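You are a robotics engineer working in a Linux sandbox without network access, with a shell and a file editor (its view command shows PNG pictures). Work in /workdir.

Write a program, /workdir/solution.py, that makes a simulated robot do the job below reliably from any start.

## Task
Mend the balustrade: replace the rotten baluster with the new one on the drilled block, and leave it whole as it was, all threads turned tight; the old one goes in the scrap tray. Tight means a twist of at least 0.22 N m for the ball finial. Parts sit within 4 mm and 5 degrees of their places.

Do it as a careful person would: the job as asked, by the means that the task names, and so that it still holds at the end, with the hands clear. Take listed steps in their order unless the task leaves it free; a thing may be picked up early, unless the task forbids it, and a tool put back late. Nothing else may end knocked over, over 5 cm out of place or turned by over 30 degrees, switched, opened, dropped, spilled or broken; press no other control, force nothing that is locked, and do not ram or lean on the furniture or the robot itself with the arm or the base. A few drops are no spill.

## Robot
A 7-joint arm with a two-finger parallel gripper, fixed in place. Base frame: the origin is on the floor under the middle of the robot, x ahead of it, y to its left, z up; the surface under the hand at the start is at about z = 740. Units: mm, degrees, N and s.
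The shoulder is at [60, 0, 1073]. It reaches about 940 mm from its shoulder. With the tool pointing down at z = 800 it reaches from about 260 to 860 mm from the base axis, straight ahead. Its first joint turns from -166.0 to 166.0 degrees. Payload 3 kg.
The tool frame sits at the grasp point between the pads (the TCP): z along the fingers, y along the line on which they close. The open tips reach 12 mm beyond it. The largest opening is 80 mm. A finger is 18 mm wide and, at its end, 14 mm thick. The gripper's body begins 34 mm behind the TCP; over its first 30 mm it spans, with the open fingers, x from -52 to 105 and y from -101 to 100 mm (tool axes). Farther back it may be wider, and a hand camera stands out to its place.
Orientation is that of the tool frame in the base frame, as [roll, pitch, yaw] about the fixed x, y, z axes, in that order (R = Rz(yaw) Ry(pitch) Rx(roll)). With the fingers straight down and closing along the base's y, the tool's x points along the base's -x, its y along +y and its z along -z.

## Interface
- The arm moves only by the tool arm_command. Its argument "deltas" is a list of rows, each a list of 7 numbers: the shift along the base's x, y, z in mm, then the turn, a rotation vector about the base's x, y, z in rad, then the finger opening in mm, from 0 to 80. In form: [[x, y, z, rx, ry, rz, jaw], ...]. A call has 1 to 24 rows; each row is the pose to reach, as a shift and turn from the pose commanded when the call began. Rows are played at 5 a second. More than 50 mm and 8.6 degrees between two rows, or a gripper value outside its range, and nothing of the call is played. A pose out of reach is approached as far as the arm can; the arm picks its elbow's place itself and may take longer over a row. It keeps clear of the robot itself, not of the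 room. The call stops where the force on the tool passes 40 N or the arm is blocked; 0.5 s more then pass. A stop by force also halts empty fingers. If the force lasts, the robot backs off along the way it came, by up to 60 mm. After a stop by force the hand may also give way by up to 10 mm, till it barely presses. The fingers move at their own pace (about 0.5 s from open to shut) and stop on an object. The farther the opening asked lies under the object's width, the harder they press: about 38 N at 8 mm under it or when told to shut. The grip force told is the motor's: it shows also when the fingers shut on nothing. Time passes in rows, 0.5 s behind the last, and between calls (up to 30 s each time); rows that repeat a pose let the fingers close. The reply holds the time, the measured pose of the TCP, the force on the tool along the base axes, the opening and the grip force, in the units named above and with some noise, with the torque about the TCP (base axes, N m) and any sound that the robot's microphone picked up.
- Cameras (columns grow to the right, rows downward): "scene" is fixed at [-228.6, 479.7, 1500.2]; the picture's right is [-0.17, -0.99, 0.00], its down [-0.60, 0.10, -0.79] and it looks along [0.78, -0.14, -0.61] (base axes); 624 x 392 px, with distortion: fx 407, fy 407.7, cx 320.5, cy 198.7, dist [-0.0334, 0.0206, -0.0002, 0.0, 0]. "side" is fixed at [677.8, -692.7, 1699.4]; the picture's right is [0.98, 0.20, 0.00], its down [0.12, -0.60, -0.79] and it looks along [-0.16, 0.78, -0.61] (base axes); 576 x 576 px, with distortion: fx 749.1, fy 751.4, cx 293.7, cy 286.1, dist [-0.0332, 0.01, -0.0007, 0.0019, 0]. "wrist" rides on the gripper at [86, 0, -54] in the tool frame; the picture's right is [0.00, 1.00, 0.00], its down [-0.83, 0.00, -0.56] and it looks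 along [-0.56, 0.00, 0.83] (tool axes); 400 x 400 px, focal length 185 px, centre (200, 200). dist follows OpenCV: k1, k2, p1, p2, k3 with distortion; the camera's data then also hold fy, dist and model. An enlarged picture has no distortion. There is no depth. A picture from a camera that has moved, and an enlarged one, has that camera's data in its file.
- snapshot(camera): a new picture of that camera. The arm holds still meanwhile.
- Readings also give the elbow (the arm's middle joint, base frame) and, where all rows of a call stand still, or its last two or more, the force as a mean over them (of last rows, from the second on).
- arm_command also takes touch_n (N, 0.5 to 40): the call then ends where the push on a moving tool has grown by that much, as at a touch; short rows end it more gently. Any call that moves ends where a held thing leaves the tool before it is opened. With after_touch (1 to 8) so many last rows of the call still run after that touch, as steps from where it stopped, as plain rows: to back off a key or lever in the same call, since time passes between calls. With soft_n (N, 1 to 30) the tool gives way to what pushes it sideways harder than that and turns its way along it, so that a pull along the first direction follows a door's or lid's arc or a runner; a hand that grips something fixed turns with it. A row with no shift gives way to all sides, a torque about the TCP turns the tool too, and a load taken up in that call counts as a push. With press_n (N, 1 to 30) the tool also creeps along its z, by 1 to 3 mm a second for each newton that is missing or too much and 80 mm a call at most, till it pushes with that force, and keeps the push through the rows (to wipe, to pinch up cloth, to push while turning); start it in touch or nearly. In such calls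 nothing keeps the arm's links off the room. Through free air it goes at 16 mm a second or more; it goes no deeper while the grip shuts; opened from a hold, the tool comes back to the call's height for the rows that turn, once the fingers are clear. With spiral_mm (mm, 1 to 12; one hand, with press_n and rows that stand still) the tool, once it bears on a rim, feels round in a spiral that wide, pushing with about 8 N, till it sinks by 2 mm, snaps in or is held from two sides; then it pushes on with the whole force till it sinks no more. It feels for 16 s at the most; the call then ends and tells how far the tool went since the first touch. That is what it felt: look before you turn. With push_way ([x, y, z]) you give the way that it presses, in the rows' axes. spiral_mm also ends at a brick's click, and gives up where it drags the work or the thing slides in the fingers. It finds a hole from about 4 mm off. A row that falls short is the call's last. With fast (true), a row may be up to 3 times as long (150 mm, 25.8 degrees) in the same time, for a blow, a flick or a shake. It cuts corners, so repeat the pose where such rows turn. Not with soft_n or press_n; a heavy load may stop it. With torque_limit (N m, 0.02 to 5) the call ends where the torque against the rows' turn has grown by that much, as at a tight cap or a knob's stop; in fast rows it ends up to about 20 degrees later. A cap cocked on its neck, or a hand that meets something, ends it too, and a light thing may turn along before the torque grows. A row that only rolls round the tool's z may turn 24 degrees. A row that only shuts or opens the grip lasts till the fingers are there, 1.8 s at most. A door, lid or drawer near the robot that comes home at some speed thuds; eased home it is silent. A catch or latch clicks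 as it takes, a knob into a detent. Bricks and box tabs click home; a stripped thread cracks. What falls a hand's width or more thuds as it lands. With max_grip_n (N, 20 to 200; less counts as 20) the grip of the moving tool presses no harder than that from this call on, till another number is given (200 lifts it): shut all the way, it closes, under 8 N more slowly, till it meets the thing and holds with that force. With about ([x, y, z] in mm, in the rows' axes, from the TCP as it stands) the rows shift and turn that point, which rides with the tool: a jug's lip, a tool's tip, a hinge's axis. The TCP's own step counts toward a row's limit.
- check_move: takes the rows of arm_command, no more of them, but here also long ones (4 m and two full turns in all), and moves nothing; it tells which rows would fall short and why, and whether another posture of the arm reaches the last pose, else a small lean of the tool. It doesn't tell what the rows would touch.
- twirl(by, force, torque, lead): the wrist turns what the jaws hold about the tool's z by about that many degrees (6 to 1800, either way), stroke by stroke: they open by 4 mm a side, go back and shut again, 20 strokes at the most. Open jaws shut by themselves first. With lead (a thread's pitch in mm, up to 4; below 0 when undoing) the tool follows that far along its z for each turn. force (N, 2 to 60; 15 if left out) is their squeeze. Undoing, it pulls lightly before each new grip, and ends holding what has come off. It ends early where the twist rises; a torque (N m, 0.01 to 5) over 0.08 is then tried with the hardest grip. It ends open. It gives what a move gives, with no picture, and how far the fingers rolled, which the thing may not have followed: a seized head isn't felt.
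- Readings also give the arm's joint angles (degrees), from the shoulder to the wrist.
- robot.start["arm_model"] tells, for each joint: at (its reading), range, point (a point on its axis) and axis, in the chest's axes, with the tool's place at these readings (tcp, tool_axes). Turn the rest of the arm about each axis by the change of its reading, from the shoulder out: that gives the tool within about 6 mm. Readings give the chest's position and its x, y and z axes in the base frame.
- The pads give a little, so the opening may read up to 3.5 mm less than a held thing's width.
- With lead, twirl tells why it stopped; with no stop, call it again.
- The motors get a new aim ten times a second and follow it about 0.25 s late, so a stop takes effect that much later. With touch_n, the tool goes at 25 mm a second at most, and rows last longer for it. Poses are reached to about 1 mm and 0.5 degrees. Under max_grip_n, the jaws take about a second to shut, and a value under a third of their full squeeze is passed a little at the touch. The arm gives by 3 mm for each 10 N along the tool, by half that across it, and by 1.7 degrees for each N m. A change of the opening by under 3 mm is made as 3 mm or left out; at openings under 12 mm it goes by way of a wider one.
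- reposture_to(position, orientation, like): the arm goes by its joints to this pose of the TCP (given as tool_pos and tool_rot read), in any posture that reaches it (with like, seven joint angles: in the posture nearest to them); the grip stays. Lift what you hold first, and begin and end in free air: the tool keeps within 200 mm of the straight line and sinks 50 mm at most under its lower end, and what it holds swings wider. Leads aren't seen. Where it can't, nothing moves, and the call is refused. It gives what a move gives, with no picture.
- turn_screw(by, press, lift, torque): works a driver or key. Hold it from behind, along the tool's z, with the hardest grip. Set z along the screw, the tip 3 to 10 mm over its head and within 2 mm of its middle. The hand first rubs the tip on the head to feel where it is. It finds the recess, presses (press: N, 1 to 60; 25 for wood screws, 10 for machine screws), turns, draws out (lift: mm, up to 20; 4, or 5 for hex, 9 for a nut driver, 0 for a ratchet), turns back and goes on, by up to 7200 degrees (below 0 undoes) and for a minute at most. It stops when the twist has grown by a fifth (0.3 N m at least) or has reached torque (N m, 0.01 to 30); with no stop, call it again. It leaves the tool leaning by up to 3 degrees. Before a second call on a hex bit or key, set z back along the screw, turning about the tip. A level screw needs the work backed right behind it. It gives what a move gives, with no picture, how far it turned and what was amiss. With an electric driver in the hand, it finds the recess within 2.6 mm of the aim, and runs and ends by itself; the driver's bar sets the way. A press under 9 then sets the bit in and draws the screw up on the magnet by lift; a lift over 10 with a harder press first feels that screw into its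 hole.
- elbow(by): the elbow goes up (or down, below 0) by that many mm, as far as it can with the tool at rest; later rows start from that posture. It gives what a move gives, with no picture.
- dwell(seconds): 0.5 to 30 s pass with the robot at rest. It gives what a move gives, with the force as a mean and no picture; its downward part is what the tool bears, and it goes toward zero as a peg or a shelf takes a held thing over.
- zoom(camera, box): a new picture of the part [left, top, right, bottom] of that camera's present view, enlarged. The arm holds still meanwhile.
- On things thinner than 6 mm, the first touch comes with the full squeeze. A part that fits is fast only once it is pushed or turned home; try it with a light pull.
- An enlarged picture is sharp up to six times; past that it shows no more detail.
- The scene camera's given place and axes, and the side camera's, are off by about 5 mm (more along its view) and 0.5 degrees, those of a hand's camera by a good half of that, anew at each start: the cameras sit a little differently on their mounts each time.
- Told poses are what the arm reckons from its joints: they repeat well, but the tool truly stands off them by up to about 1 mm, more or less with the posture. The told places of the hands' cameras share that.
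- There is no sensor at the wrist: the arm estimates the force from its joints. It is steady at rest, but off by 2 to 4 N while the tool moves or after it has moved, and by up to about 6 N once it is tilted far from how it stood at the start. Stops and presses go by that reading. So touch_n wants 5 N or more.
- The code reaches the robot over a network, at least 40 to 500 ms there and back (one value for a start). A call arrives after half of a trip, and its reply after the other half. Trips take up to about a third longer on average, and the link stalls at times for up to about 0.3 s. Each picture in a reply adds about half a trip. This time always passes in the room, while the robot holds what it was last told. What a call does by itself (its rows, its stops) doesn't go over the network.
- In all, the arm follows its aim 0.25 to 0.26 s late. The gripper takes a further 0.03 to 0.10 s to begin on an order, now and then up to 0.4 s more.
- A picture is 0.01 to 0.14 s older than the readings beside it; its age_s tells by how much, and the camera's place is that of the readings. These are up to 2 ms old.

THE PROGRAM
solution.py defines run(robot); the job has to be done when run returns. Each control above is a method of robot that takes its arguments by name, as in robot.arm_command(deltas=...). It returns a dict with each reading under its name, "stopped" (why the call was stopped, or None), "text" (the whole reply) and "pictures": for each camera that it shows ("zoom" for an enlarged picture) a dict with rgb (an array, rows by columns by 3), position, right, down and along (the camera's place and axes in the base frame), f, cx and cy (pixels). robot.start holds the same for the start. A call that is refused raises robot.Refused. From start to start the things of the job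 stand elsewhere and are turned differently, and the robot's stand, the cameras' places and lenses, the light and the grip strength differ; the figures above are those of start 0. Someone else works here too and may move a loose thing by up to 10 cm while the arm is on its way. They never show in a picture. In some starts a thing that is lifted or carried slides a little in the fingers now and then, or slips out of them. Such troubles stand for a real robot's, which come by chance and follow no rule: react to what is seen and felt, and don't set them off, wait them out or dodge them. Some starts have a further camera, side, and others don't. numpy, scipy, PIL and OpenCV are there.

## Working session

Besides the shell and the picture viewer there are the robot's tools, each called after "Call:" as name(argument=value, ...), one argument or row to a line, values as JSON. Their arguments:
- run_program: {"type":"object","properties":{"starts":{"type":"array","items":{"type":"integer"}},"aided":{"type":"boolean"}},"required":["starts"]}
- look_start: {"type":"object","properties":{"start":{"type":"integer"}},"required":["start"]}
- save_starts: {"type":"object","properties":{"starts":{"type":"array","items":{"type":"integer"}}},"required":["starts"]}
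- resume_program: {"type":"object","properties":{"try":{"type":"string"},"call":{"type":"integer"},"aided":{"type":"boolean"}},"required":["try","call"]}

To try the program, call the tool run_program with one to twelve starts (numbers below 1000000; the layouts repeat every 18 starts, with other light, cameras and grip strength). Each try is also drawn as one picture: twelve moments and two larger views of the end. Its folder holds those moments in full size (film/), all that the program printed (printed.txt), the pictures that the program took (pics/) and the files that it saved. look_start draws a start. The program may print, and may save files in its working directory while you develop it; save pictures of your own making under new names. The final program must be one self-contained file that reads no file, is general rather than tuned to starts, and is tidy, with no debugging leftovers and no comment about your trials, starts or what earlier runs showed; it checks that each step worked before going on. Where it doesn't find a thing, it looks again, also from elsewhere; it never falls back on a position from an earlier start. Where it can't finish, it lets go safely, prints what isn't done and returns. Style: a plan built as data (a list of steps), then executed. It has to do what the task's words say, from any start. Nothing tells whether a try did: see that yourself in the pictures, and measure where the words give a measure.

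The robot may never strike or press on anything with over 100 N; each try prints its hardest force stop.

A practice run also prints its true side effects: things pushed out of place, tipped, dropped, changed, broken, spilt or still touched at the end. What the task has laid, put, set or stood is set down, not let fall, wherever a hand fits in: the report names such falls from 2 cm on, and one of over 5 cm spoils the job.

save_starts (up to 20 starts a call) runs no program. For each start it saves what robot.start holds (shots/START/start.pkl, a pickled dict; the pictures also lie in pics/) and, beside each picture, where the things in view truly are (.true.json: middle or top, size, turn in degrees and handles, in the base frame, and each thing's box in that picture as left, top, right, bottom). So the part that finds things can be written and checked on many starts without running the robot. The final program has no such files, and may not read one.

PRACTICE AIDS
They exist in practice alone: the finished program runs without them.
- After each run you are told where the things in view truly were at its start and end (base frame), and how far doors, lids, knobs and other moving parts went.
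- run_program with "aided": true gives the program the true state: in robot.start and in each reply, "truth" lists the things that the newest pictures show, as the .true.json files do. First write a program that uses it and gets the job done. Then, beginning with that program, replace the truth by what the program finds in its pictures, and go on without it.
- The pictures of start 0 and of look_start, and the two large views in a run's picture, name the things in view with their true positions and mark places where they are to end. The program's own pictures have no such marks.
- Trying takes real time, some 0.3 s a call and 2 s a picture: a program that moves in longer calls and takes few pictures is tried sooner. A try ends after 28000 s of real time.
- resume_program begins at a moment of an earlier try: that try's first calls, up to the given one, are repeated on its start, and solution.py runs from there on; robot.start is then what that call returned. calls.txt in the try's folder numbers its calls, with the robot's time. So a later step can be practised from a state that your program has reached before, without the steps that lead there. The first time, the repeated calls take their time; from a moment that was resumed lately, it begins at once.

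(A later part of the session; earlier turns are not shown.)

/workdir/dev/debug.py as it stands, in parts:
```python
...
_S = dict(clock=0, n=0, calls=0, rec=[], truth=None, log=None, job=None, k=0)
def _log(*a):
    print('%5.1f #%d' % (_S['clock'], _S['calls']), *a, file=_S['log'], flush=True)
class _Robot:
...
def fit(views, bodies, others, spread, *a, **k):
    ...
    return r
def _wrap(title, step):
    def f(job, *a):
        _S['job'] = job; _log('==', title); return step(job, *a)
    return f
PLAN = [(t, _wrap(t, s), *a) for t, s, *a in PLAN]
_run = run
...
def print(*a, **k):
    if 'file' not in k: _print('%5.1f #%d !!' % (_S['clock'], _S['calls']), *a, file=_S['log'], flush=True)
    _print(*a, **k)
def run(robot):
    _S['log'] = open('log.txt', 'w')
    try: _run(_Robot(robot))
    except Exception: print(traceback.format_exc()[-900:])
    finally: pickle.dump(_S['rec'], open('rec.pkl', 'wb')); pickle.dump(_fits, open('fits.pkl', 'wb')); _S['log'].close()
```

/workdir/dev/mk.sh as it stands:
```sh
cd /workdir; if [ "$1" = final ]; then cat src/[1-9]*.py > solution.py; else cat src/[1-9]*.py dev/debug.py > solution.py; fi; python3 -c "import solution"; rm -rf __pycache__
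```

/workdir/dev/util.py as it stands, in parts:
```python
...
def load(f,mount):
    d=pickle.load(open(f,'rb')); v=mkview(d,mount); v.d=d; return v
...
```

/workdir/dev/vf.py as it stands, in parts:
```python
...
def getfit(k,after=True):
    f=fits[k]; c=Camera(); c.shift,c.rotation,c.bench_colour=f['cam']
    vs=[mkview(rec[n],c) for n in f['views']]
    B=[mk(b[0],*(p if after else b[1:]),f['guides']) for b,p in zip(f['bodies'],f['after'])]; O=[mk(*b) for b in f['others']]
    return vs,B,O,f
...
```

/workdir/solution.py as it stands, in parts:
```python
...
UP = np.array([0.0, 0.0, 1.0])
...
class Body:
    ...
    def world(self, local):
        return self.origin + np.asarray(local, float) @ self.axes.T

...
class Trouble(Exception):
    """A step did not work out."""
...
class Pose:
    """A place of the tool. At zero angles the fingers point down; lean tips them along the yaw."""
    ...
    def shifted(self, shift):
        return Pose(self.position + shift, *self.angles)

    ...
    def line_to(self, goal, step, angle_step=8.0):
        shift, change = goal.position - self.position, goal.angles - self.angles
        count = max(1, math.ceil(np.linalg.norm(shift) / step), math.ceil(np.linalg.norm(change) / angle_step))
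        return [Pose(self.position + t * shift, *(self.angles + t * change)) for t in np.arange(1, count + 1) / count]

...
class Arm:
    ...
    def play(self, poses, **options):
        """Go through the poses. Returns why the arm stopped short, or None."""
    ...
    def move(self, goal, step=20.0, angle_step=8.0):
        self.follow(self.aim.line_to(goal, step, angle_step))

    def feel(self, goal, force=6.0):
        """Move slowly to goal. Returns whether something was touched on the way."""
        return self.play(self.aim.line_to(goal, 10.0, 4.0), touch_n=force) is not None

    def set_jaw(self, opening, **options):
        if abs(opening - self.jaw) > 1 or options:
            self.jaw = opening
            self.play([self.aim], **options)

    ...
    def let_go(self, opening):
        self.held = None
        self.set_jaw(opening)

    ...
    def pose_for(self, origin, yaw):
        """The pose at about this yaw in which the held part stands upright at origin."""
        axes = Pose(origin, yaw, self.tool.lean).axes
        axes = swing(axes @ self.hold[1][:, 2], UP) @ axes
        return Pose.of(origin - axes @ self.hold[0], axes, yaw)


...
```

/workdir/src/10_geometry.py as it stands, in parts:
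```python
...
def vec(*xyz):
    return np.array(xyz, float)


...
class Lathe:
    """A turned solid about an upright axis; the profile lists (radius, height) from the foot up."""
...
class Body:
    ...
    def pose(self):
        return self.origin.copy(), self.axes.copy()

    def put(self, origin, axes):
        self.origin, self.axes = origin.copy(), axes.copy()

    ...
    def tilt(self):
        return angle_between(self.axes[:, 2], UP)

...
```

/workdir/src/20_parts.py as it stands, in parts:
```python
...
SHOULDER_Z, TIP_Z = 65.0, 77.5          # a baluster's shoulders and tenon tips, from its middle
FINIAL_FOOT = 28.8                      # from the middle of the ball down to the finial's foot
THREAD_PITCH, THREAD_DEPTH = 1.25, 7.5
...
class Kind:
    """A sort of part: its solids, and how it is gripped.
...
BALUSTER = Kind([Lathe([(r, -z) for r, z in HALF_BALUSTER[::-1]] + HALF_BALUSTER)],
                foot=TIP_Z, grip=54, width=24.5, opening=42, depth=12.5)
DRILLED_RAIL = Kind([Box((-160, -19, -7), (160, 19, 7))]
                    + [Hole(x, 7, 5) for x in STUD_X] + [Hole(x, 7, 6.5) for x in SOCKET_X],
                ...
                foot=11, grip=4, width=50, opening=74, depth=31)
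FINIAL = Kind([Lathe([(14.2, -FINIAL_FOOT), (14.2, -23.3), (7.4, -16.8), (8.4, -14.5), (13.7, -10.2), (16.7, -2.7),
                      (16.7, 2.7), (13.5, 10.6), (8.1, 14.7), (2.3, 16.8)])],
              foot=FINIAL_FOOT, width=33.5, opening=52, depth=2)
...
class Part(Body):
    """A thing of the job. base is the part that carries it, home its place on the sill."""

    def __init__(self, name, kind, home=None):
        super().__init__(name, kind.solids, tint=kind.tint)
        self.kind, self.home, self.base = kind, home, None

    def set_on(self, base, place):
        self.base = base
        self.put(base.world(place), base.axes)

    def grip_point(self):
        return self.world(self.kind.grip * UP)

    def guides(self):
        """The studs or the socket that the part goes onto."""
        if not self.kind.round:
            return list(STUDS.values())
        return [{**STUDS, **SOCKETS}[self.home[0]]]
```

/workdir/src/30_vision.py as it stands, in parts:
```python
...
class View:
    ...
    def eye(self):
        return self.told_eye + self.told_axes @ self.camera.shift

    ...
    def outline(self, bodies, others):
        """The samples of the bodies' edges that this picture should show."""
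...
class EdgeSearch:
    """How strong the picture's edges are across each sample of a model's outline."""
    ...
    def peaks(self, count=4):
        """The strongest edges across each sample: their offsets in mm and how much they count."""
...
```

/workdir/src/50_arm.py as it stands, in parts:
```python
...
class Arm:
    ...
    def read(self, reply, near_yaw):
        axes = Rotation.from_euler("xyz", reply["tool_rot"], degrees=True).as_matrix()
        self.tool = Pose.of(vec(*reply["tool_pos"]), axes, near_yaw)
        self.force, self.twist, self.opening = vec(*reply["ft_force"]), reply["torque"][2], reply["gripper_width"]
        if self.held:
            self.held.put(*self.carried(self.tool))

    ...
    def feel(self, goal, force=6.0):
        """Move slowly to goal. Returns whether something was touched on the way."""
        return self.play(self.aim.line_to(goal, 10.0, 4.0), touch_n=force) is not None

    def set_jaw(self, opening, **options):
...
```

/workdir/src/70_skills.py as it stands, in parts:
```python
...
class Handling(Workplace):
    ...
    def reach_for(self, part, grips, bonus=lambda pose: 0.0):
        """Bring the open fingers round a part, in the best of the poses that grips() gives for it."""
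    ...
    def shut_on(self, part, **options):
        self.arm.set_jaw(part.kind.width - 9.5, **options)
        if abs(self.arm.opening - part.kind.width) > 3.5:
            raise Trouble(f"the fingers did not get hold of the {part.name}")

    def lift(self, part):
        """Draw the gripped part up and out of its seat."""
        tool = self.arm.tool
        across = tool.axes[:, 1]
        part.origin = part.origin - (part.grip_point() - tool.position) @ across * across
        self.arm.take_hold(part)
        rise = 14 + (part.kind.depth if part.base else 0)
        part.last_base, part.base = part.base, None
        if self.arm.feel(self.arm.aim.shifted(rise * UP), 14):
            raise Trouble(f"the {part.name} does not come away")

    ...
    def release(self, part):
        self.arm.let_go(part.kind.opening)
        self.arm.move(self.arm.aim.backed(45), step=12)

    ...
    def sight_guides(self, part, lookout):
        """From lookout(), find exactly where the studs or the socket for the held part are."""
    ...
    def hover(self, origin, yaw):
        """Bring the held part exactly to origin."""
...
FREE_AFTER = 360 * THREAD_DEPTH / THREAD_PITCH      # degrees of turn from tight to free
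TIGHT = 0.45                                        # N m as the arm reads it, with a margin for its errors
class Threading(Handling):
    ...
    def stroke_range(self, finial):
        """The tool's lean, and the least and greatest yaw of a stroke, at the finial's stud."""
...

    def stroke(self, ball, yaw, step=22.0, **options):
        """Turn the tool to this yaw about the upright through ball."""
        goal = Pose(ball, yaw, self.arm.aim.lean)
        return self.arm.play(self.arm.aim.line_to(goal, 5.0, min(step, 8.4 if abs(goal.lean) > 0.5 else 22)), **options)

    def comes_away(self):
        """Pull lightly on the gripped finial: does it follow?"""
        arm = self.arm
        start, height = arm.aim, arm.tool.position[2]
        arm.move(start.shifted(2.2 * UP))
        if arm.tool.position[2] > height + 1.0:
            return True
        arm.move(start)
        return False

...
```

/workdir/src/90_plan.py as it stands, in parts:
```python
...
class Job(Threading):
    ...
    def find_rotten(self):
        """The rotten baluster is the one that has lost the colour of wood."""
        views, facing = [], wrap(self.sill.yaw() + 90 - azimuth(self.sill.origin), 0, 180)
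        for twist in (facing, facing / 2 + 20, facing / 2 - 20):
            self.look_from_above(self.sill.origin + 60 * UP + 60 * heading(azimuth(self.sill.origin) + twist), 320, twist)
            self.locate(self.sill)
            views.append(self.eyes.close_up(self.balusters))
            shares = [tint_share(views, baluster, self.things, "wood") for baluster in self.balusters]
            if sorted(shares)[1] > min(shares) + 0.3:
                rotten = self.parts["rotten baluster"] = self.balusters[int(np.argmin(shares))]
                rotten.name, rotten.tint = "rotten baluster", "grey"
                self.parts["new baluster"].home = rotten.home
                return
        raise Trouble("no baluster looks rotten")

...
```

```bash
cd /workdir && cat dev/util.py; python3 - <<'E'
import pickle
rec=pickle.load(open('runs/014_start0/rec.pkl','rb'))
for n in (12,13,15,16,26,30):
    print(n, rec[n]['p'].round(1), [t for t in rec[n]['truth'] if 'finial' in t['name'] or 'rotten' in t['name']])
E
grep -n "fit3[0-4]" runs/014_start0/log.txt | cut -c1-220; tail -5 runs/014_start0/calls.txt | cut -c1-600
```

```text
import glob,pickle,sys,json
src=''.join(open(f).read() for f in sorted(glob.glob('/workdir/src/[1-9]*.py')))
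exec(compile(src,'solution','exec'))
np.set_printoptions(precision=2,suppress=True,linewidth=200)
def mkview(d,cam): return View(d['pic'],cam,[hand_in_view(d['p'],d['R'],d['w'])] if d['camera']=='wrist' else [])
def load(f,mount):
    d=pickle.load(open(f,'rb')); v=mkview(d,mount); v.d=d; return v
def draw(v,bodies,others=[],k=2,crop=None):
    im=cv2.resize(v.rgb[...,::-1],None,fx=k,fy=k,interpolation=cv2.INTER_CUBIC)
    rows=v.outline(bodies,[o for o in others if o not in bodies]); px=(v.project(rows[:,:3])[0]+.5)*k-.5
    for p,w in zip(px,rows[:,6]): cv2.circle(im,(int(p[0]*16),int(p[1]*16)),16,(0,255,0) if w==1 else (255,0,255),-1,cv2.LINE_AA,4)
    return im
def sheet(ims,cols,out='/workdir/dev/m.png'):
    h=max(i.shape[0] for i in ims); w=max(i.shape[1] for i in ims)
    rows=(len(ims)+cols-1)//cols; M=np.zeros((rows*h,cols*w,3),np.uint8)
    for i,im in enumerate(ims): M[i//cols*h:i//cols*h+im.shape[0],i%cols*w:i%cols*w+im.shape[1]]=im
    cv2.imwrite(out,M)
def assembly(x,y,yaw):
    s=Body('sill',SILL,(x,y,740),yawed(yaw)); A=s.axes
    return [s,Body('dr',DRILLED_RAIL,s.world((0,0,173)),A),Body('hr',HANDRAIL,s.world((0,0,191)),A)]+[Body('b',BALUSTER,s.world((x,0,101)),A) for x in SOCKET_X]+[Body('f',FINIAL,s.world((x,0,202+FINIAL_FOOT)),A) for x in STUD_X]
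12 [766.9 226.4 971.2] [{'name': 'ball finial', 'centre': [585.0, 427.0, 965.0], 'size': [34.0, 34.0, 46.0], 'yaw': -48.0, 'tilt': 0, 'foot_top_z': [942.0, 987.0]}, {'name': 'ball finial', 'centre': [766.0, 227.0, 965.0], 'size': [34.0, 34.0, 46.0], 'yaw': -48.0, 'tilt': 0, 'foot_top_z': [942.0, 987.0]}, {'name': 'rotten baluster', 'centre': [657.0, 347.0, 841.0], 'size': [26.0, 26.0, 155.0], 'yaw': -48.0, 'tilt': 0, 'foot_top_z': [763.0, 918.0]}]
13 [400.8 389.6 825.7] [{'name': 'ball finial', 'centre': [584.0, 426.0, 965.0], 'size': [34.0, 34.0, 46.0], 'yaw': -47.0, 'tilt': 0, 'foot_top_z': [942.0, 987.0]}, {'name': 'ball finial', 'centre': [401.0, 390.0, 820.0], 'size': [34.0, 34.0, 46.0], 'yaw': -23.0, 'tilt': 0, 'foot_top_z': [797.0, 843.0]}, {'name': 'rotten baluster', 'centre': [657.0, 347.0, 841.0], 'size': [26.0, 26.0, 155.0], 'yaw': -47.0, 'tilt': 0, 'foot_top_z': [763.0, 918.0]}]
15 [584.1 425.  970.7] [{'name': 'ball finial', 'centre': [584.0, 426.0, 965.0], 'size': [34.0, 34.0, 46.0], 'yaw': -47.0, 'tilt': 0, 'foot_top_z': [942.0, 987.0]}, {'name': 'ball finial', 'centre': [398.0, 393.0, 763.0], 'size': [34.0, 34.0, 46.0], 'yaw': -23.0, 'tilt': 0, 'foot_top_z': [740.0, 785.0]}, {'name': 'rotten baluster', 'centre': [657.0, 347.0, 841.0], 'size': [26.0, 26.0, 155.0], 'yaw': -47.0, 'tilt': 0, 'foot_top_z': [763.0, 918.0]}]
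16 [760.9 -70.7 825.6] [{'name': 'ball finial', 'centre': [761.0, -71.0, 820.0], 'size': [34.0, 34.0, 46.0], 'yaw': 118.0, 'tilt': 0, 'foot_top_z': [797.0, 843.0]}, {'name': 'ball finial', 'centre': [398.0, 393.0, 763.0], 'size': [34.0, 34.0, 46.0], 'yaw': -23.0, 'tilt': 0, 'foot_top_z': [740.0, 785.0]}, {'name': 'rotten baluster', 'centre': [657.0, 347.0, 841.0], 'size': [26.0, 26.0, 155.0], 'yaw': -47.0, 'tilt': 0, 'foot_top_z': [763.0, 918.0]}]
26 [657.2 345.7 893.9] [{'name': 'ball finial', 'centre': [762.0, -72.0, 763.0], 'size': [34.0, 34.0, 46.0], 'yaw': 118.0, 'tilt': 0, 'foot_top_z': [740.0, 785.0]}, {'name': 'ball finial', 'centre': [398.0, 393.0, 763.0], 'size': [34.0, 34.0, 46.0], 'yaw': -23.0, 'tilt': 0, 'foot_top_z': [740.0, 785.0]}, {'name': 'rotten baluster', 'centre': [657.0, 347.0, 841.0], 'size': [26.0, 26.0, 155.0], 'yaw': -47.0, 'tilt': 0, 'foot_top_z': [763.0, 918.0]}]
30 [315.2 528.9 903.6] [{'name': 'ball finial', 'centre': [762.0, -72.0, 763.0], 'size': [34.0, 34.0, 46.0], 'yaw': 118.0, 'tilt': 0, 'foot_top_z': [740.0, 785.0]}, {'name': 'ball finial', 'centre': [398.0, 393.0, 763.0], 'size': [34.0, 34.0, 46.0], 'yaw': -23.0, 'tilt': 0, 'foot_top_z': [740.0, 785.0]}, {'name': 'rotten baluster', 'centre': [295.0, 508.0, 854.0], 'size': [26.0, 26.0, 155.0], 'yaw': -15.0, 'tilt': 29, 'foot_top_z': [778.0, 931.0]}]
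93:163.1 #70 fit30 confirm<check_hold v13 first finial 1 0.96 [402.9 387.2 827.3] yaw 63.6 tilt 1.8 d [ 2.2 -2.5  4.2] true [401.0, 390.0, 820.0] -23.0 0
101:180.1 #77 fit31 confirm<locate v14 sill 8 0.89 [675.7 326.2 739.2] yaw 132.8 tilt 0.0 d [ 0.2  0.  -0.6] true [675.0, 327.0, 846.0] -47.0 0
102:180.1 #77 fit32 confirm<locate v14 second finial 1 0.84 [583.8 425.1 970.7] yaw 132.8 tilt 0.1 d [-0.2 -0.1  0.6] true [584.0, 426.0, 965.0] -47.0 0
105:184.9 #80 fit33 confirm<reach_for v15 second finial 1 0.90 [583.5 426.9 971.7] yaw 132.8 tilt 0.3 d [-0.4  1.8  1. ] true [584.0, 426.0, 965.0] -47.0 0
154:301.8 #129 fit34 confirm<check_hold v16 second finial 1 0.94 [760.2 -69.6 827.4] yaw -152.0 tilt 2.2 d [-0.5  0.8  4. ] true [761.0, -71.0, 820.0] 118.0 0
178 403.2 s zoom
179 404.0 s zoom
180 406.6 s arm_command
181 408.3 s arm_command
182 414.4 s arm_command
```

```bash
cd /workdir && python3 dev/vf.py 014 700 2 29 30 34 46
```

```text
(no output)
```

View /workdir/dev/m.png

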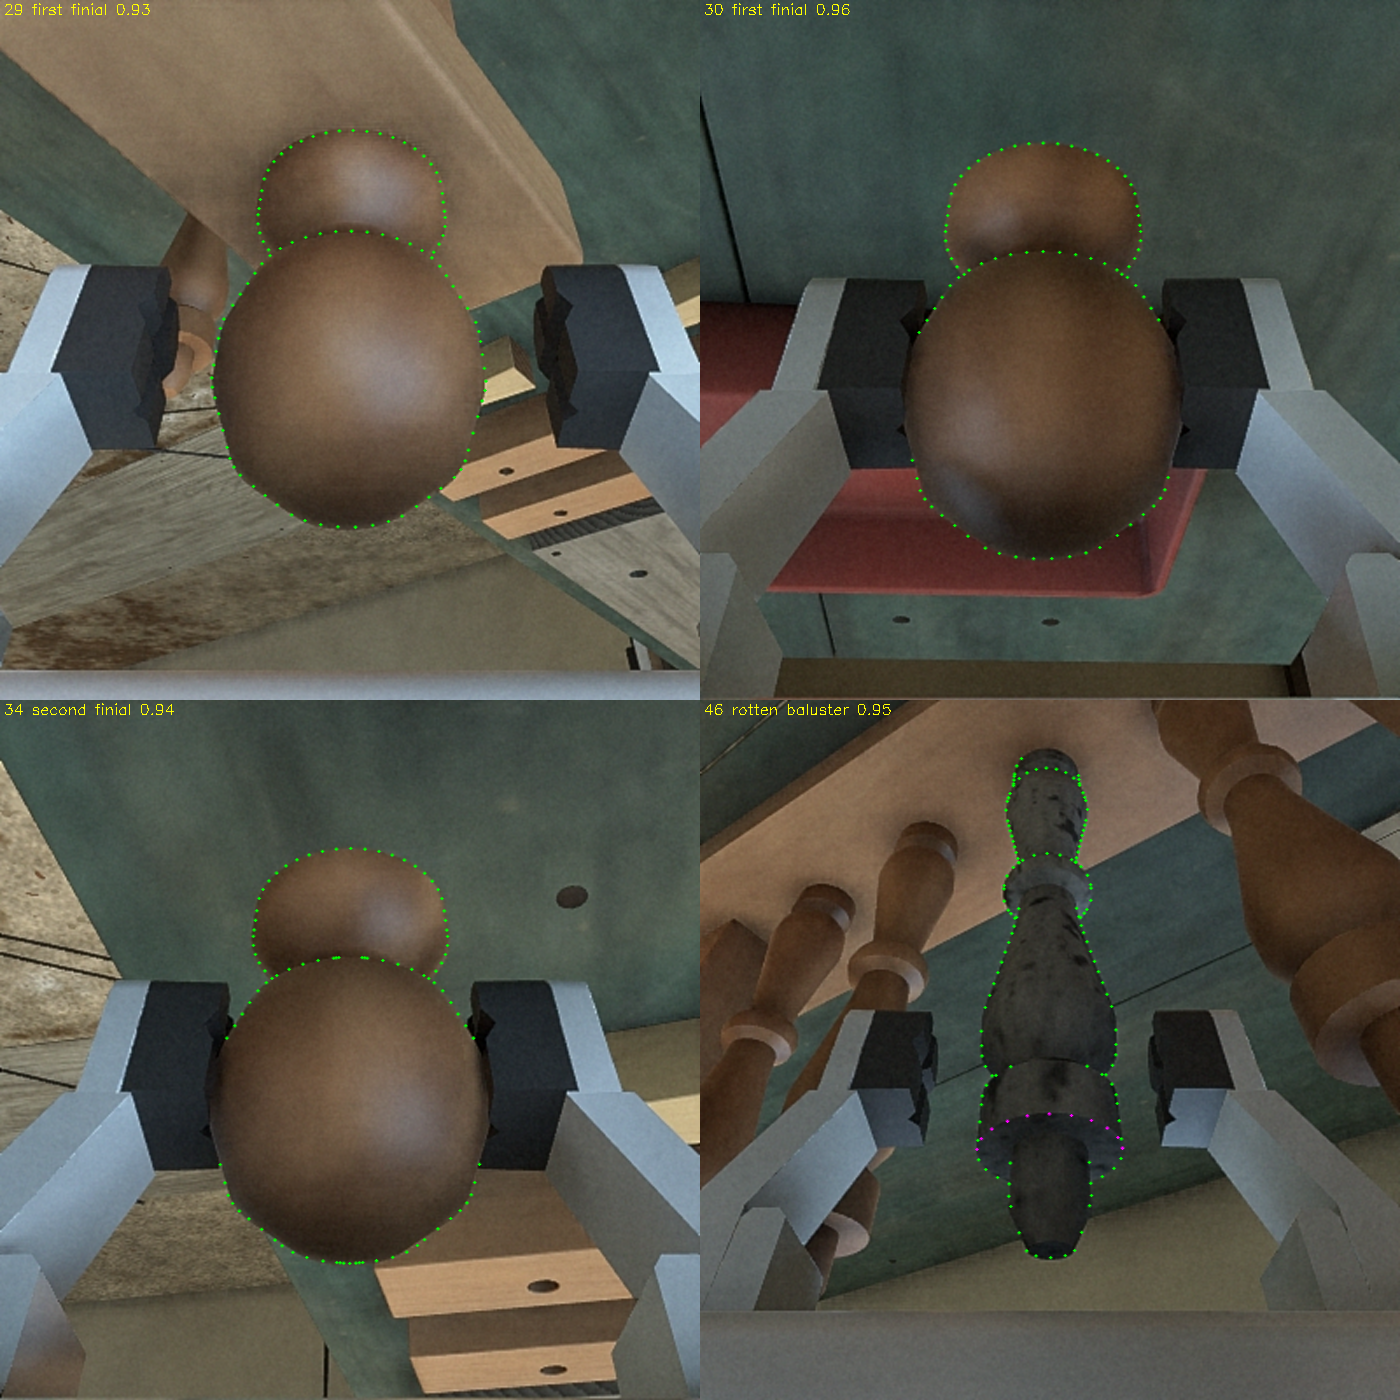

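```bash
cd /workdir && cat > dev/f1.py <<'E'
import sys; sys.argv=['x','014']
exec(open('/workdir/dev/vf.py').read())
def prof(R,foot,fr,fh,nr,nz,n):
    a=np.radians(np.linspace(-90,90,n+1)); b=[(R*np.cos(t),R*np.sin(t)) for t in a if R*np.sin(t)>nz+0.5]
    return [(fr,-foot),(fr,-foot+fh),(nr,nz)]+b[:-1]+[(0.5,R)]
def test(P):
    K=Kind([Lathe(P)],foot=28.8); out=[]; tot=0
    for k in (29,30,33,34):
        vs,B,O,f=getfit(k); p=Part('f',K); p.put(*B[0].pose())
        s=fit(vs,[p],O,(3,3,3,1,1,1)); rows=vs[0].outline([p],O); e=EdgeSearch(vs[0],rows,p.origin,1.5); off,w=e.peaks(2)
        m=np.abs(off).min(1); tot+=np.minimum(m,0.6).mean()
        out.append('%s %.1f %.3f'%(p.origin.round(1),p.tilt(),np.minimum(m,0.6).mean()))
    return tot/4,out
P0=FINIAL.solids[0].profile
print(test(P0)); print(test(P0*17/16.7))
for n in (8,9,10,12,16): print(n,test(prof(17,28.6,14.4,5.5,7.4,-16.8,n)))
E
python3 dev/f1.py
```

```text
(np.float64(0.15229662668478905), ['[766.2 227.6 971.9] 2.2 0.149', '[402.9 387.2 827.3] 1.8 0.160', '[583.5 426.7 971.7] 2.1 0.161', '[760.2 -69.6 827.3] 2.2 0.140'])
(np.float64(0.15622549971167676), ['[766.4 226.1 970.9] 2.1 0.156', '[401.7 388.2 826.4] 1.8 0.153', '[584.2 425.4 970.8] 2.0 0.178', '[761.  -70.9 826.4] 2.3 0.138'])
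8 (np.float64(0.1712974739215688), ['[766.3 227.2 971.5] 2.1 0.193', '[402.6 387.4 827. ] 1.9 0.132', '[583.6 426.6 971.5] 1.8 0.240', '[760.4 -70.  826.9] 2.3 0.120'])
9 (np.float64(0.17184859555520157), ['[766.3 227.  971.4] 2.4 0.182', '[402.5 387.5 826.9] 2.1 0.145', '[583.7 426.5 971.3] 1.9 0.221', '[760.5 -70.1 826.8] 2.4 0.139'])
10 (np.float64(0.17710205007781266), ['[766.3 227.1 971.4] 2.3 0.206', '[402.4 387.6 826.9] 2.3 0.144', '[583.7 426.3 971.3] 2.3 0.230', '[760.4 -70.1 826.9] 2.5 0.128'])
12 (np.float64(0.17875697613592784), ['[766.3 226.8 971.3] 2.7 0.197', '[402.4 387.6 826.9] 2.2 0.134', '[583.8 426.2 971.2] 2.4 0.238', '[760.6 -70.2 826.8] 2.7 0.146'])
16 (np.float64(0.1792184009607612), ['[766.4 226.6 971.2] 2.9 0.192', '[402.3 387.7 826.8] 2.3 0.146', '[583.8 426.2 971.2] 2.3 0.224', '[760.6 -70.3 826.7] 2.7 0.155'])
```

```bash
cd /workdir && cat > dev/f1.py <<'E'
import sys; sys.argv=['x','014']
exec(open('/workdir/dev/vf.py').read())
from scipy.optimize import minimize
G={k:getfit(k) for k in (28,29,30,32,33,34)}
print([(k,g[1][0].name) for k,g in G.items()])
P0=FINIAL.solids[0].profile*17/16.7; P0[0,1]=-28.6
T={28:(766.3,226.7,970.6),29:(766.3,226.7,970.6),30:(401,389.6,825.7),32:(584,425.7,970.6),33:(584,425.7,970.6),34:(761,-70.8,825.7)}
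def test(P):
    K=Kind([Lathe(P)],foot=28.8); out=[]; tot=0
    for k,(vs,B,O,f) in G.items():
        p=Part('f',K); p.put(vec(*T[k]),np.eye(3))
        s=fit(vs,[p],O,(1.5,1.5,1.5,.01,.01,.01)); rows=vs[0].outline([p],O); e=EdgeSearch(vs[0],rows,p.origin,1.5); off,w=e.peaks(2)
        m=np.abs(off).min(1); tot+=np.minimum(m,0.6).mean()+0.02*np.sum((p.origin-T[k])**2)
        out.append('%s %.3f'%((p.origin-T[k]).round(1),np.minimum(m,0.6).mean()))
    return tot/len(G),out
best=test(P0); print(best); P=P0.copy()
for step in (0.4,0.2):
  for it in range(2):
    for i in range(len(P)):
        for j in (0,1):
            if (i,j)==(0,1): continue
            for s in (step,-step):
                Q=P.copy(); Q[i,j]+=s; r=test(Q)
                if r[0]<best[0]-2e-4: best,P=r,Q; break
  print(best,P.round(1).tolist())
E
time python3 dev/f1.py
```

```text
[(28, 'first finial'), (29, 'first finial'), (30, 'first finial'), (32, 'second finial'), (33, 'second finial'), (34, 'second finial')]
(np.float64(0.2937169779928707), ['[ 0.2 -0.7  0.3] 0.300', '[ 0.1 -0.4  0.4] 0.259', '[ 1.6 -2.2  1.1] 0.228', '[ 0.1 -0.6  0. ] 0.262', '[ 0.5 -0.7  0. ] 0.216', '[-0.8  1.1  1.2] 0.216'])
(np.float64(0.1907098163674191), ['[ 0.2 -0.2  0.3] 0.220', '[ 0.2 -0.7 -0.2] 0.166', '[ 0.5 -1.2  0. ] 0.163', '[-0.  -0.2  0. ] 0.201', '[ 0.2 -0.2 -0.2] 0.186', '[ 0.2 -0.3  0.1] 0.155']) [[15.3, -28.6], [14.9, -23.7], [7.5, -17.1], [8.2, -14.8], [13.5, -10.4], [16.6, -3.1], [17.0, 3.1], [13.7, 11.2], [8.2, 15.4], [2.3, 17.1]]
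(np.float64(0.1685041911885056), ['[0.1 0.  0.5] 0.215', '[ 0.1 -0.4 -0.1] 0.135', '[ 0.7 -1.4  0.1] 0.126', '[-0.1 -0.   0.3] 0.190', '[ 0.1  0.  -0.2] 0.166', '[-0.  -0.   0.2] 0.117']) [[15.1, -28.6], [14.9, -23.9], [7.5, -17.1], [8.2, -14.8], [13.5, -10.2], [16.6, -3.1], [17.0, 2.9], [13.7, 11.2], [8.0, 15.6], [2.3, 17.1]]
real	0m21.097s
user	0m41.686s
sys	0m0.176s
```

```bash
cd /workdir && python3 - <<'E'
import re
p='src/20_parts.py'; s=open(p).read()
s=s.replace("FINIAL_FOOT = 28.8 ","FINIAL_FOOT = 28.6 ")
s=s.replace("""FINIAL = Kind([Lathe([(14.2, -FINIAL_FOOT), (14.2, -23.3), (7.4, -16.8), (8.4, -14.5), (13.7, -10.2), (16.7, -2.7),
                      (16.7, 2.7), (13.5, 10.6), (8.1, 14.7), (2.3, 16.8)])],""","""FINIAL = Kind([Lathe([(15, -FINIAL_FOOT), (15, -23.8), (7.5, -17.1), (8.2, -14.8), (13.5, -10.2), (16.7, -3.1),
                      (17, 2.9), (13.7, 11.2), (8, 15.6), (2.3, 17.1)])],""")
s=s.replace('''    """A thing of the job. base is the part that carries it, home its place on the sill."""
''','''    """A thing of the job.

    base is the part that carries it and home its place on the sill; slack is how many degrees a finial is undone.
    """
''')
s=s.replace("self.kind, self.home, self.base = kind, home, None","self.kind, self.home, self.base, self.slack = kind, home, None, 0.0")
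open(p,'w').write(s)

p='src/70_skills.py'; s=open(p).read()
a=s.index("    def comes_away(self):")
s=s[:a]+'''    def thread_height(self, finial):
        """Where the ball of a finial on its stud is, going by how far it is undone."""
        return self.sill.world(finial.home)[2] + THREAD_PITCH * np.clip(finial.slack, 0, FREE_AFTER) / 360

    def grip_ball(self, finial, yaw, lean):
        self.reach_for(finial, lambda: [Pose(finial.origin * [1, 1, 0] + self.thread_height(finial) * UP, yaw, lean)])

    def stroke(self, finial, yaw, step=22.0, **options):
        """Turn the tool to this yaw about the finial's axis; shut fingers take the finial along its thread."""
        arm = self.arm
        start, slack, shut = arm.aim, finial.slack, arm.jaw < finial.kind.width
        finial.slack = slack + shut * (yaw - start.yaw)
        goal = Pose(finial.origin * [1, 1, 0] + self.thread_height(finial) * UP, yaw, start.lean)
        stopped = arm.play(start.line_to(goal, 5.0, min(step, 8.4 if abs(goal.lean) > 0.5 else 22)), **options)
        finial.slack = slack + shut * (arm.aim.yaw - start.yaw)
        finial.origin = finial.origin * [1, 1, 0] + self.thread_height(finial) * UP
        return stopped

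    def comes_away(self):
        """Pull lightly on the gripped finial: does it follow?"""
        arm = self.arm
        start, height, force = arm.aim, arm.tool.position[2], arm.force[2]
        arm.move(start.shifted(3.2 * UP))
        follows = arm.tool.position[2] > height + 1.5 and arm.force[2] > min(force, 0) - 3.5
        arm.move(start)
        return follows

    def unscrew(self, finial):
        """Turn a finial off its stud and lift it."""
        arm = self.arm
        lean, low, high = self.stroke_range(finial)
        self.grip_ball(finial, low, lean)
        while finial.slack < 2.5 * FREE_AFTER:
            self.shut_on(finial, max_grip_n=200)
            if self.stroke(finial, high):
                raise Trouble(f"the {finial.name} does not turn")
            if finial.slack > FREE_AFTER + 200 and self.comes_away():
                return self.lift(finial)
            arm.set_jaw(finial.kind.opening)
            self.stroke(finial, low)
        raise Trouble(f"the {finial.name} does not come off")

    def start_thread(self, finial, low, high):
        """Set the held finial on its stud and give it a first stroke."""
        arm = self.arm
        for _ in range(4):
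            self.sight_guides(finial, lambda: arm.pose_for(self.sill.world(finial.home) + 35 * UP, high))
            top = self.sill.world(finial.home) + THREAD_DEPTH * UP
            self.hover(top + 8 * UP, high)
            arm.feel(arm.aim.shifted(-9.5 * UP), 8)
            if finial.origin[2] < top[2] + 3:
                ball = top - 1.5 * UP
                count = math.ceil((high - low) / 8)
                arm.play([arm.pose_for(ball - THREAD_PITCH * (high - yaw) / 360 * UP, yaw)
                          for yaw in np.linspace(high, low, count + 1)])
                arm.move(arm.aim.shifted(1.5 * UP))
                if not self.comes_away():
                    arm.let_go(finial.kind.opening)
                    finial.slack = FREE_AFTER - (high - low)
                    finial.set_on(self.sill, finial.home + THREAD_PITCH * finial.slack / 360 * UP)
                    return
            arm.move(arm.aim.shifted(20 * UP))
        raise Trouble(f"the {finial.name} does not take the thread")

    def tighten(self, finial, lean, low, high):
        """Turn a finial that sits on its thread home: fast at first, then slowly till the twist is there."""
        arm = self.arm
        self.grip_ball(finial, high, lean)
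        while finial.slack > -1500:
            idle = arm.twist
            self.shut_on(finial, max_grip_n=200)
            while arm.aim.yaw > low + 4:
                fast, start = finial.slack > 450, arm.aim.yaw
                yaw = max(low, start - (finial.slack - 440 if fast else 115))
                self.stroke(finial, yaw, 22 if fast else 5, torque_limit=0.25)
                while 0.2 < arm.twist - idle < TIGHT and arm.aim.yaw > low - 6:
                    self.stroke(finial, arm.aim.yaw - 3)
                if arm.twist - idle >= TIGHT:
                    finial.slack = 0.0
                    finial.set_on(self.sill, finial.home)
                    return self.release(finial)
                finial.slack -= max(0, 5 - start + arm.aim.yaw)
                if finial.slack < -1500:
                    break
            arm.set_jaw(finial.kind.opening)
            self.stroke(finial, high)
        raise Trouble(f"the {finial.name} does not get tight")
'''
a=s.index('    def stroke(self, ball, yaw'); b=s.index('    def thread_height')
s=s[:a]+s[b:]
s=s.replace("        part.last_base, part.base = part.base, None\n","        part.base = None\n")
open(p,'w').write(s)

p='dev/debug.py'; s=open(p).read()
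s=s.replace('''def _wrap(title, step):
    def f(job, *a):
        _S['job'] = job; _log('==', title); return step(job, *a)
    return f
PLAN = [(t, _wrap(t, s), *a) for t, s, *a in PLAN]''','''_KINDS = {k: v for k, v in globals().items() if isinstance(v, Kind)}
class _P(pickle.Pickler):
    def persistent_id(s, o):
        if isinstance(o, _Robot): return 'robot'
        if isinstance(o, View): return 'view'
        if isinstance(o, type) and o.__name__ in globals() and globals()[o.__name__] is o and o.__module__ == Kind.__module__: return 'g:' + o.__name__
        for k, v in _KINDS.items():
            if o is v: return 'g:' + k
            if o is v.solids: return 's:' + k
class _U(pickle.Unpickler):
    def persistent_load(s, i): return _S['robot'] if i == 'robot' else None if i == 'view' else _Job if i == 'g:Job' else globals()[i[2:]] if i[0] == 'g' else globals()[i[2:]].solids
_Job = Job
def _wrap(k, title, step):
    def f(job, *a):
        _S['job'] = job; _log('==', k, title)
        if k > 1 and not os.path.exists('state%d.pkl' % k):
            globals()['Job'] = _Job
            with open('state%d.pkl' % k, 'wb') as o: _P(o).dump((job, _S['calls']))
        return step(job, *a)
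    return f
PLAN = [(t, _wrap(k, t, s), *a) for k, (t, s, *a) in enumerate(PLAN)]
_RESUME = None''')
s=s.replace('''    try: _run(_Robot(robot))
''','''    try:
        _S['robot'] = r = _Robot(robot)
        if _RESUME:
            job, _S['calls'] = _U(open('%s/state%d.pkl' % _RESUME[:2], 'rb')).load()
            job.views = []; job.eyes.first = []
            globals()['Job'] = lambda robot: job
            PLAN[:] = PLAN[_RESUME[1]:_RESUME[2]]
        _run(r)
''')
open(p,'w').write(s)
open('dev/mk.sh','w').write('''# mk.sh [final] | mk.sh RUNDIR FIRSTSTEP ENDSTEP
cd /workdir
if [ "$1" = final ]; then cat src/[1-9]*.py > solution.py; else cat src/[1-9]*.py dev/debug.py > solution.py; fi
if [ -n "$2" ]; then d=$(ls -d /workdir/runs/$1*); echo "_RESUME = ('$d', $2, $3)" >> solution.py; basename $d; grep -m1 "== $2 " $d/log.txt; fi
python3 -c "import solution"; rm -rf __pycache__
''')
E
grep -n "def stroke" src/70_skills.py
```

```text
245:    def stroke_range(self, finial):
268:    def stroke(self, finial, yaw, step=22.0, **options):
```

```bash
cd /workdir && python3 - <<'E'
p='src/50_arm.py'; s=open(p).read()
s=s.replace('''        """Move slowly to goal. Returns whether something was touched on the way."""
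        return self.play(self.aim.line_to(goal, 10.0, 4.0), touch_n=force) is not None
''','''        """Move slowly to goal, the last bit slowest. Returns whether something was touched on the way."""
        poses = [self.aim] + self.aim.line_to(goal, 8.0, 4.0)
        return self.play(poses[1:-1] + poses[-2].line_to(goal, 2.0), touch_n=force) is not None
''')
open(p,'w').write(s)
p='src/20_parts.py'; s=open(p).read()
s=s.replace('''DRILLED_RAIL = Kind(''','''OLD_BALUSTER = Kind(BALUSTER.solids, "grey", foot=TIP_Z, grip=61, width=22.5, opening=42, depth=12.5)
DRILLED_RAIL = Kind(''')
open(p,'w').write(s)
p='src/90_plan.py'; s=open(p).read()
s=s.replace('''rotten.name, rotten.tint = "rotten baluster", "grey"''','''rotten.name, rotten.kind, rotten.tint = "rotten baluster", OLD_BALUSTER, OLD_BALUSTER.tint''')
open(p,'w').write(s)
E
sh dev/mk.sh
```

```text
(no output)
```

Call:
run_program(
  starts=[0,13,5],
  aided=true,
)

```text
start 0: the program ran to its end; ended at 404 s after 166 calls; force stops 0; side effects: grille rotten is still touched; picture: runs/015_start0/film.png
truly, at the start (base frame, mm): balustrade sill middle [675.0, 327.0, 846.0], turned -48.0 degrees; baluster middle [621.0, 387.0, 841.0], turned -48.0 degrees; baluster middle [727.0, 102.0, 829.0], turned -20.0 degrees; baluster middle [694.0, 307.0, 841.0], turned -48.0 degrees; baluster middle [730.0, 267.0, 841.0], turned -48.0 degrees; drilled rail middle [675.0, 327.0, 913.0], turned -48.0 degrees; handrail middle [675.0, 327.0, 931.0], turned -48.0 degrees; ball finial middle [585.0, 427.0, 965.0], turned -48.0 degrees; ball finial middle [766.0, 227.0, 965.0], turned -48.0 degrees; rotten baluster middle [657.0, 347.0, 841.0], turned -48.0 degrees; scrap tray top [324.0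, 536.0, 744.0], turned -45.0 degrees
truly, at the end (base frame, mm): balustrade sill middle [675.0, 326.0, 846.0], turned -47.0 degrees; baluster middle [621.0, 386.0, 841.0], turned -47.0 degrees; baluster middle [727.0, 102.0, 829.0], turned -20.0 degrees; baluster middle [694.0, 307.0, 841.0], turned -47.0 degrees; baluster middle [730.0, 267.0, 841.0], turned -47.0 degrees; drilled rail middle [586.0, 193.0, 747.0], turned 109.0 degrees; handrail middle [420.0, 250.0, 751.0], turned -55.0 degrees; ball finial middle [419.0, 412.0, 763.0], turned -56.0 degrees; ball finial middle [761.0, -70.0, 763.0], turned 151.0 degrees; rotten baluster middle [323.0, 535.0, 759.0], turned -42.0 degrees; scrap tray top [321.0, 536.0, 744.0], turned -45.0 degrees; scrap tray middle [321.0, 536.0, 755.0], turned -45.0 degrees; leaflet middle [598.0, 694.0, 873.0], turned -43.0 degrees
lay the rotten baluster in the tray: the rotten baluster slipped out
Not done: lay the rotten baluster in the tray; put the new baluster in; put the drilled rail back; put the handrail back; screw the second finial tight; screw the first finial tight; check the balustrade; stand clear

start 13: the program ran to its end; ended at 555 s after 310 calls; force stops 0; side effects: none; picture: runs/015_start13/film.png
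truly, at the start (base frame, mm): balustrade sill middle [814.0, 149.0, 846.0], turned -118.0 degrees; baluster middle [852.0, 221.0, 841.0], turned -118.0 degrees; baluster middle [596.0, 176.0, 829.0], turned -55.0 degrees; baluster middle [801.0, 126.0, 841.0], turned -118.0 degrees; baluster middle [775.0, 78.0, 841.0], turned -118.0 degrees; drilled rail middle [814.0, 149.0, 913.0], turned -118.0 degrees; handrail middle [814.0, 149.0, 931.0], turned -118.0 degrees; ball finial middle [877.0, 268.0, 965.0], turned -118.0 degrees; ball finial middle [750.0, 30.0, 965.0], turned -118.0 degrees; rotten baluster middle [826.0, 173.0, 841.0], turned -118.0 degrees; scrap tray top [450.0, 303.0, 744.0], turned 127.0 degrees
truly, at the end (base frame, mm): balustrade sill middle [815.0, 153.0, 846.0], turned -118.0 degrees; baluster middle [853.0, 225.0, 841.0], turned -118.0 degrees; baluster middle [828.0, 178.0, 841.0], turned -160.0 degrees; baluster middle [802.0, 130.0, 841.0], turned -117.0 degrees; baluster middle [777.0, 82.0, 841.0], turned -117.0 degrees; drilled rail middle [562.0, -13.0, 747.0], turned -41.0 degrees; handrail middle [241.0, 450.0, 751.0], turned 178.0 degrees; ball finial middle [742.0, -172.0, 763.0], turned 158.0 degrees; ball finial middle [702.0, 328.0, 763.0], turned 72.0 degrees; rotten baluster middle [445.0, 302.0, 757.0], turned -53.0 degrees; scrap tray top [450.0, 303.0, 744.0], turned 127.0 degrees; drilled block middle [596.0, 176.0, 752.0], turned -55.0 degrees; cramp wedge middle [812.0, -207.0, 752.0], turned 45.0 degrees; scrap tray middle [450.0, 303.0, 755.0], turned 127.0 degrees; cramp wedge middle [911.0, -108.0, 752.0], turned 45.0 degrees
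put the drilled rail back: the drilled rail slipped out
Not done: put the drilled rail back; put the handrail back; screw the second finial tight; screw the first finial tight; check the balustrade; stand clear

start 5: the program ran to its end; ended at 406 s after 167 calls; force stops 1, the hardest at 40 N; side effects: grille rotten is still touched; picture: runs/015_start5/film.png
truly, at the start (base frame, mm): balustrade sill middle [584.0, 348.0, 846.0], turned -28.0 degrees; baluster middle [512.0, 386.0, 841.0], turned -28.0 degrees; baluster middle [409.0, 222.0, 829.0], turned -10.0 degrees; baluster middle [607.0, 335.0, 841.0], turned -28.0 degrees; baluster middle [655.0, 310.0, 841.0], turned -28.0 degrees; drilled rail middle [584.0, 348.0, 913.0], turned -28.0 degrees; handrail middle [584.0, 348.0, 931.0], turned -28.0 degrees; ball finial middle [464.0, 411.0, 965.0], turned -28.0 degrees; ball finial middle [703.0, 285.0, 965.0], turned -28.0 degrees; rotten baluster middle [560.0, 361.0, 841.0], turned -28.0 degrees; scrap tray top [41.0, 677.0, 744.0], turned -45.0 degrees; drilled block middle [409.0, 222.0, 752.0], turned -10.0 degrees
truly, at the end (base frame, mm): balustrade sill middle [584.0, 349.0, 846.0], turned -28.0 degrees; baluster middle [512.0, 386.0, 841.0], turned -27.0 degrees; baluster middle [409.0, 222.0, 829.0], turned -10.0 degrees; baluster middle [608.0, 336.0, 841.0], turned -27.0 degrees; baluster middle [656.0, 312.0, 841.0], turned -28.0 degrees; drilled rail middle [300.0, 595.0, 747.0], turned -1.0 degrees; handrail middle [221.0, 449.0, 751.0], turned 0.0 degrees; ball finial middle [319.0, 370.0, 763.0], turned -85.0 degrees; ball finial middle [600.0, 150.0, 763.0], turned 146.0 degrees; rotten baluster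 middle [41.0, 683.0, 758.0], turned 130.0 degrees; scrap tray top [41.0, 677.0, 744.0], turned -45.0 degrees; scrap tray middle [41.0, 677.0, 755.0], turned -45.0 degrees; leaflet middle [341.0, 852.0, 873.0], turned -35.0 degrees
lay the rotten baluster in the tray: the rotten baluster slipped out
Not done: lay the rotten baluster in the tray; put the new baluster in; put the drilled rail back; put the handrail back; screw the second finial tight; screw the first finial tight; check the balustrade; stand clear
```

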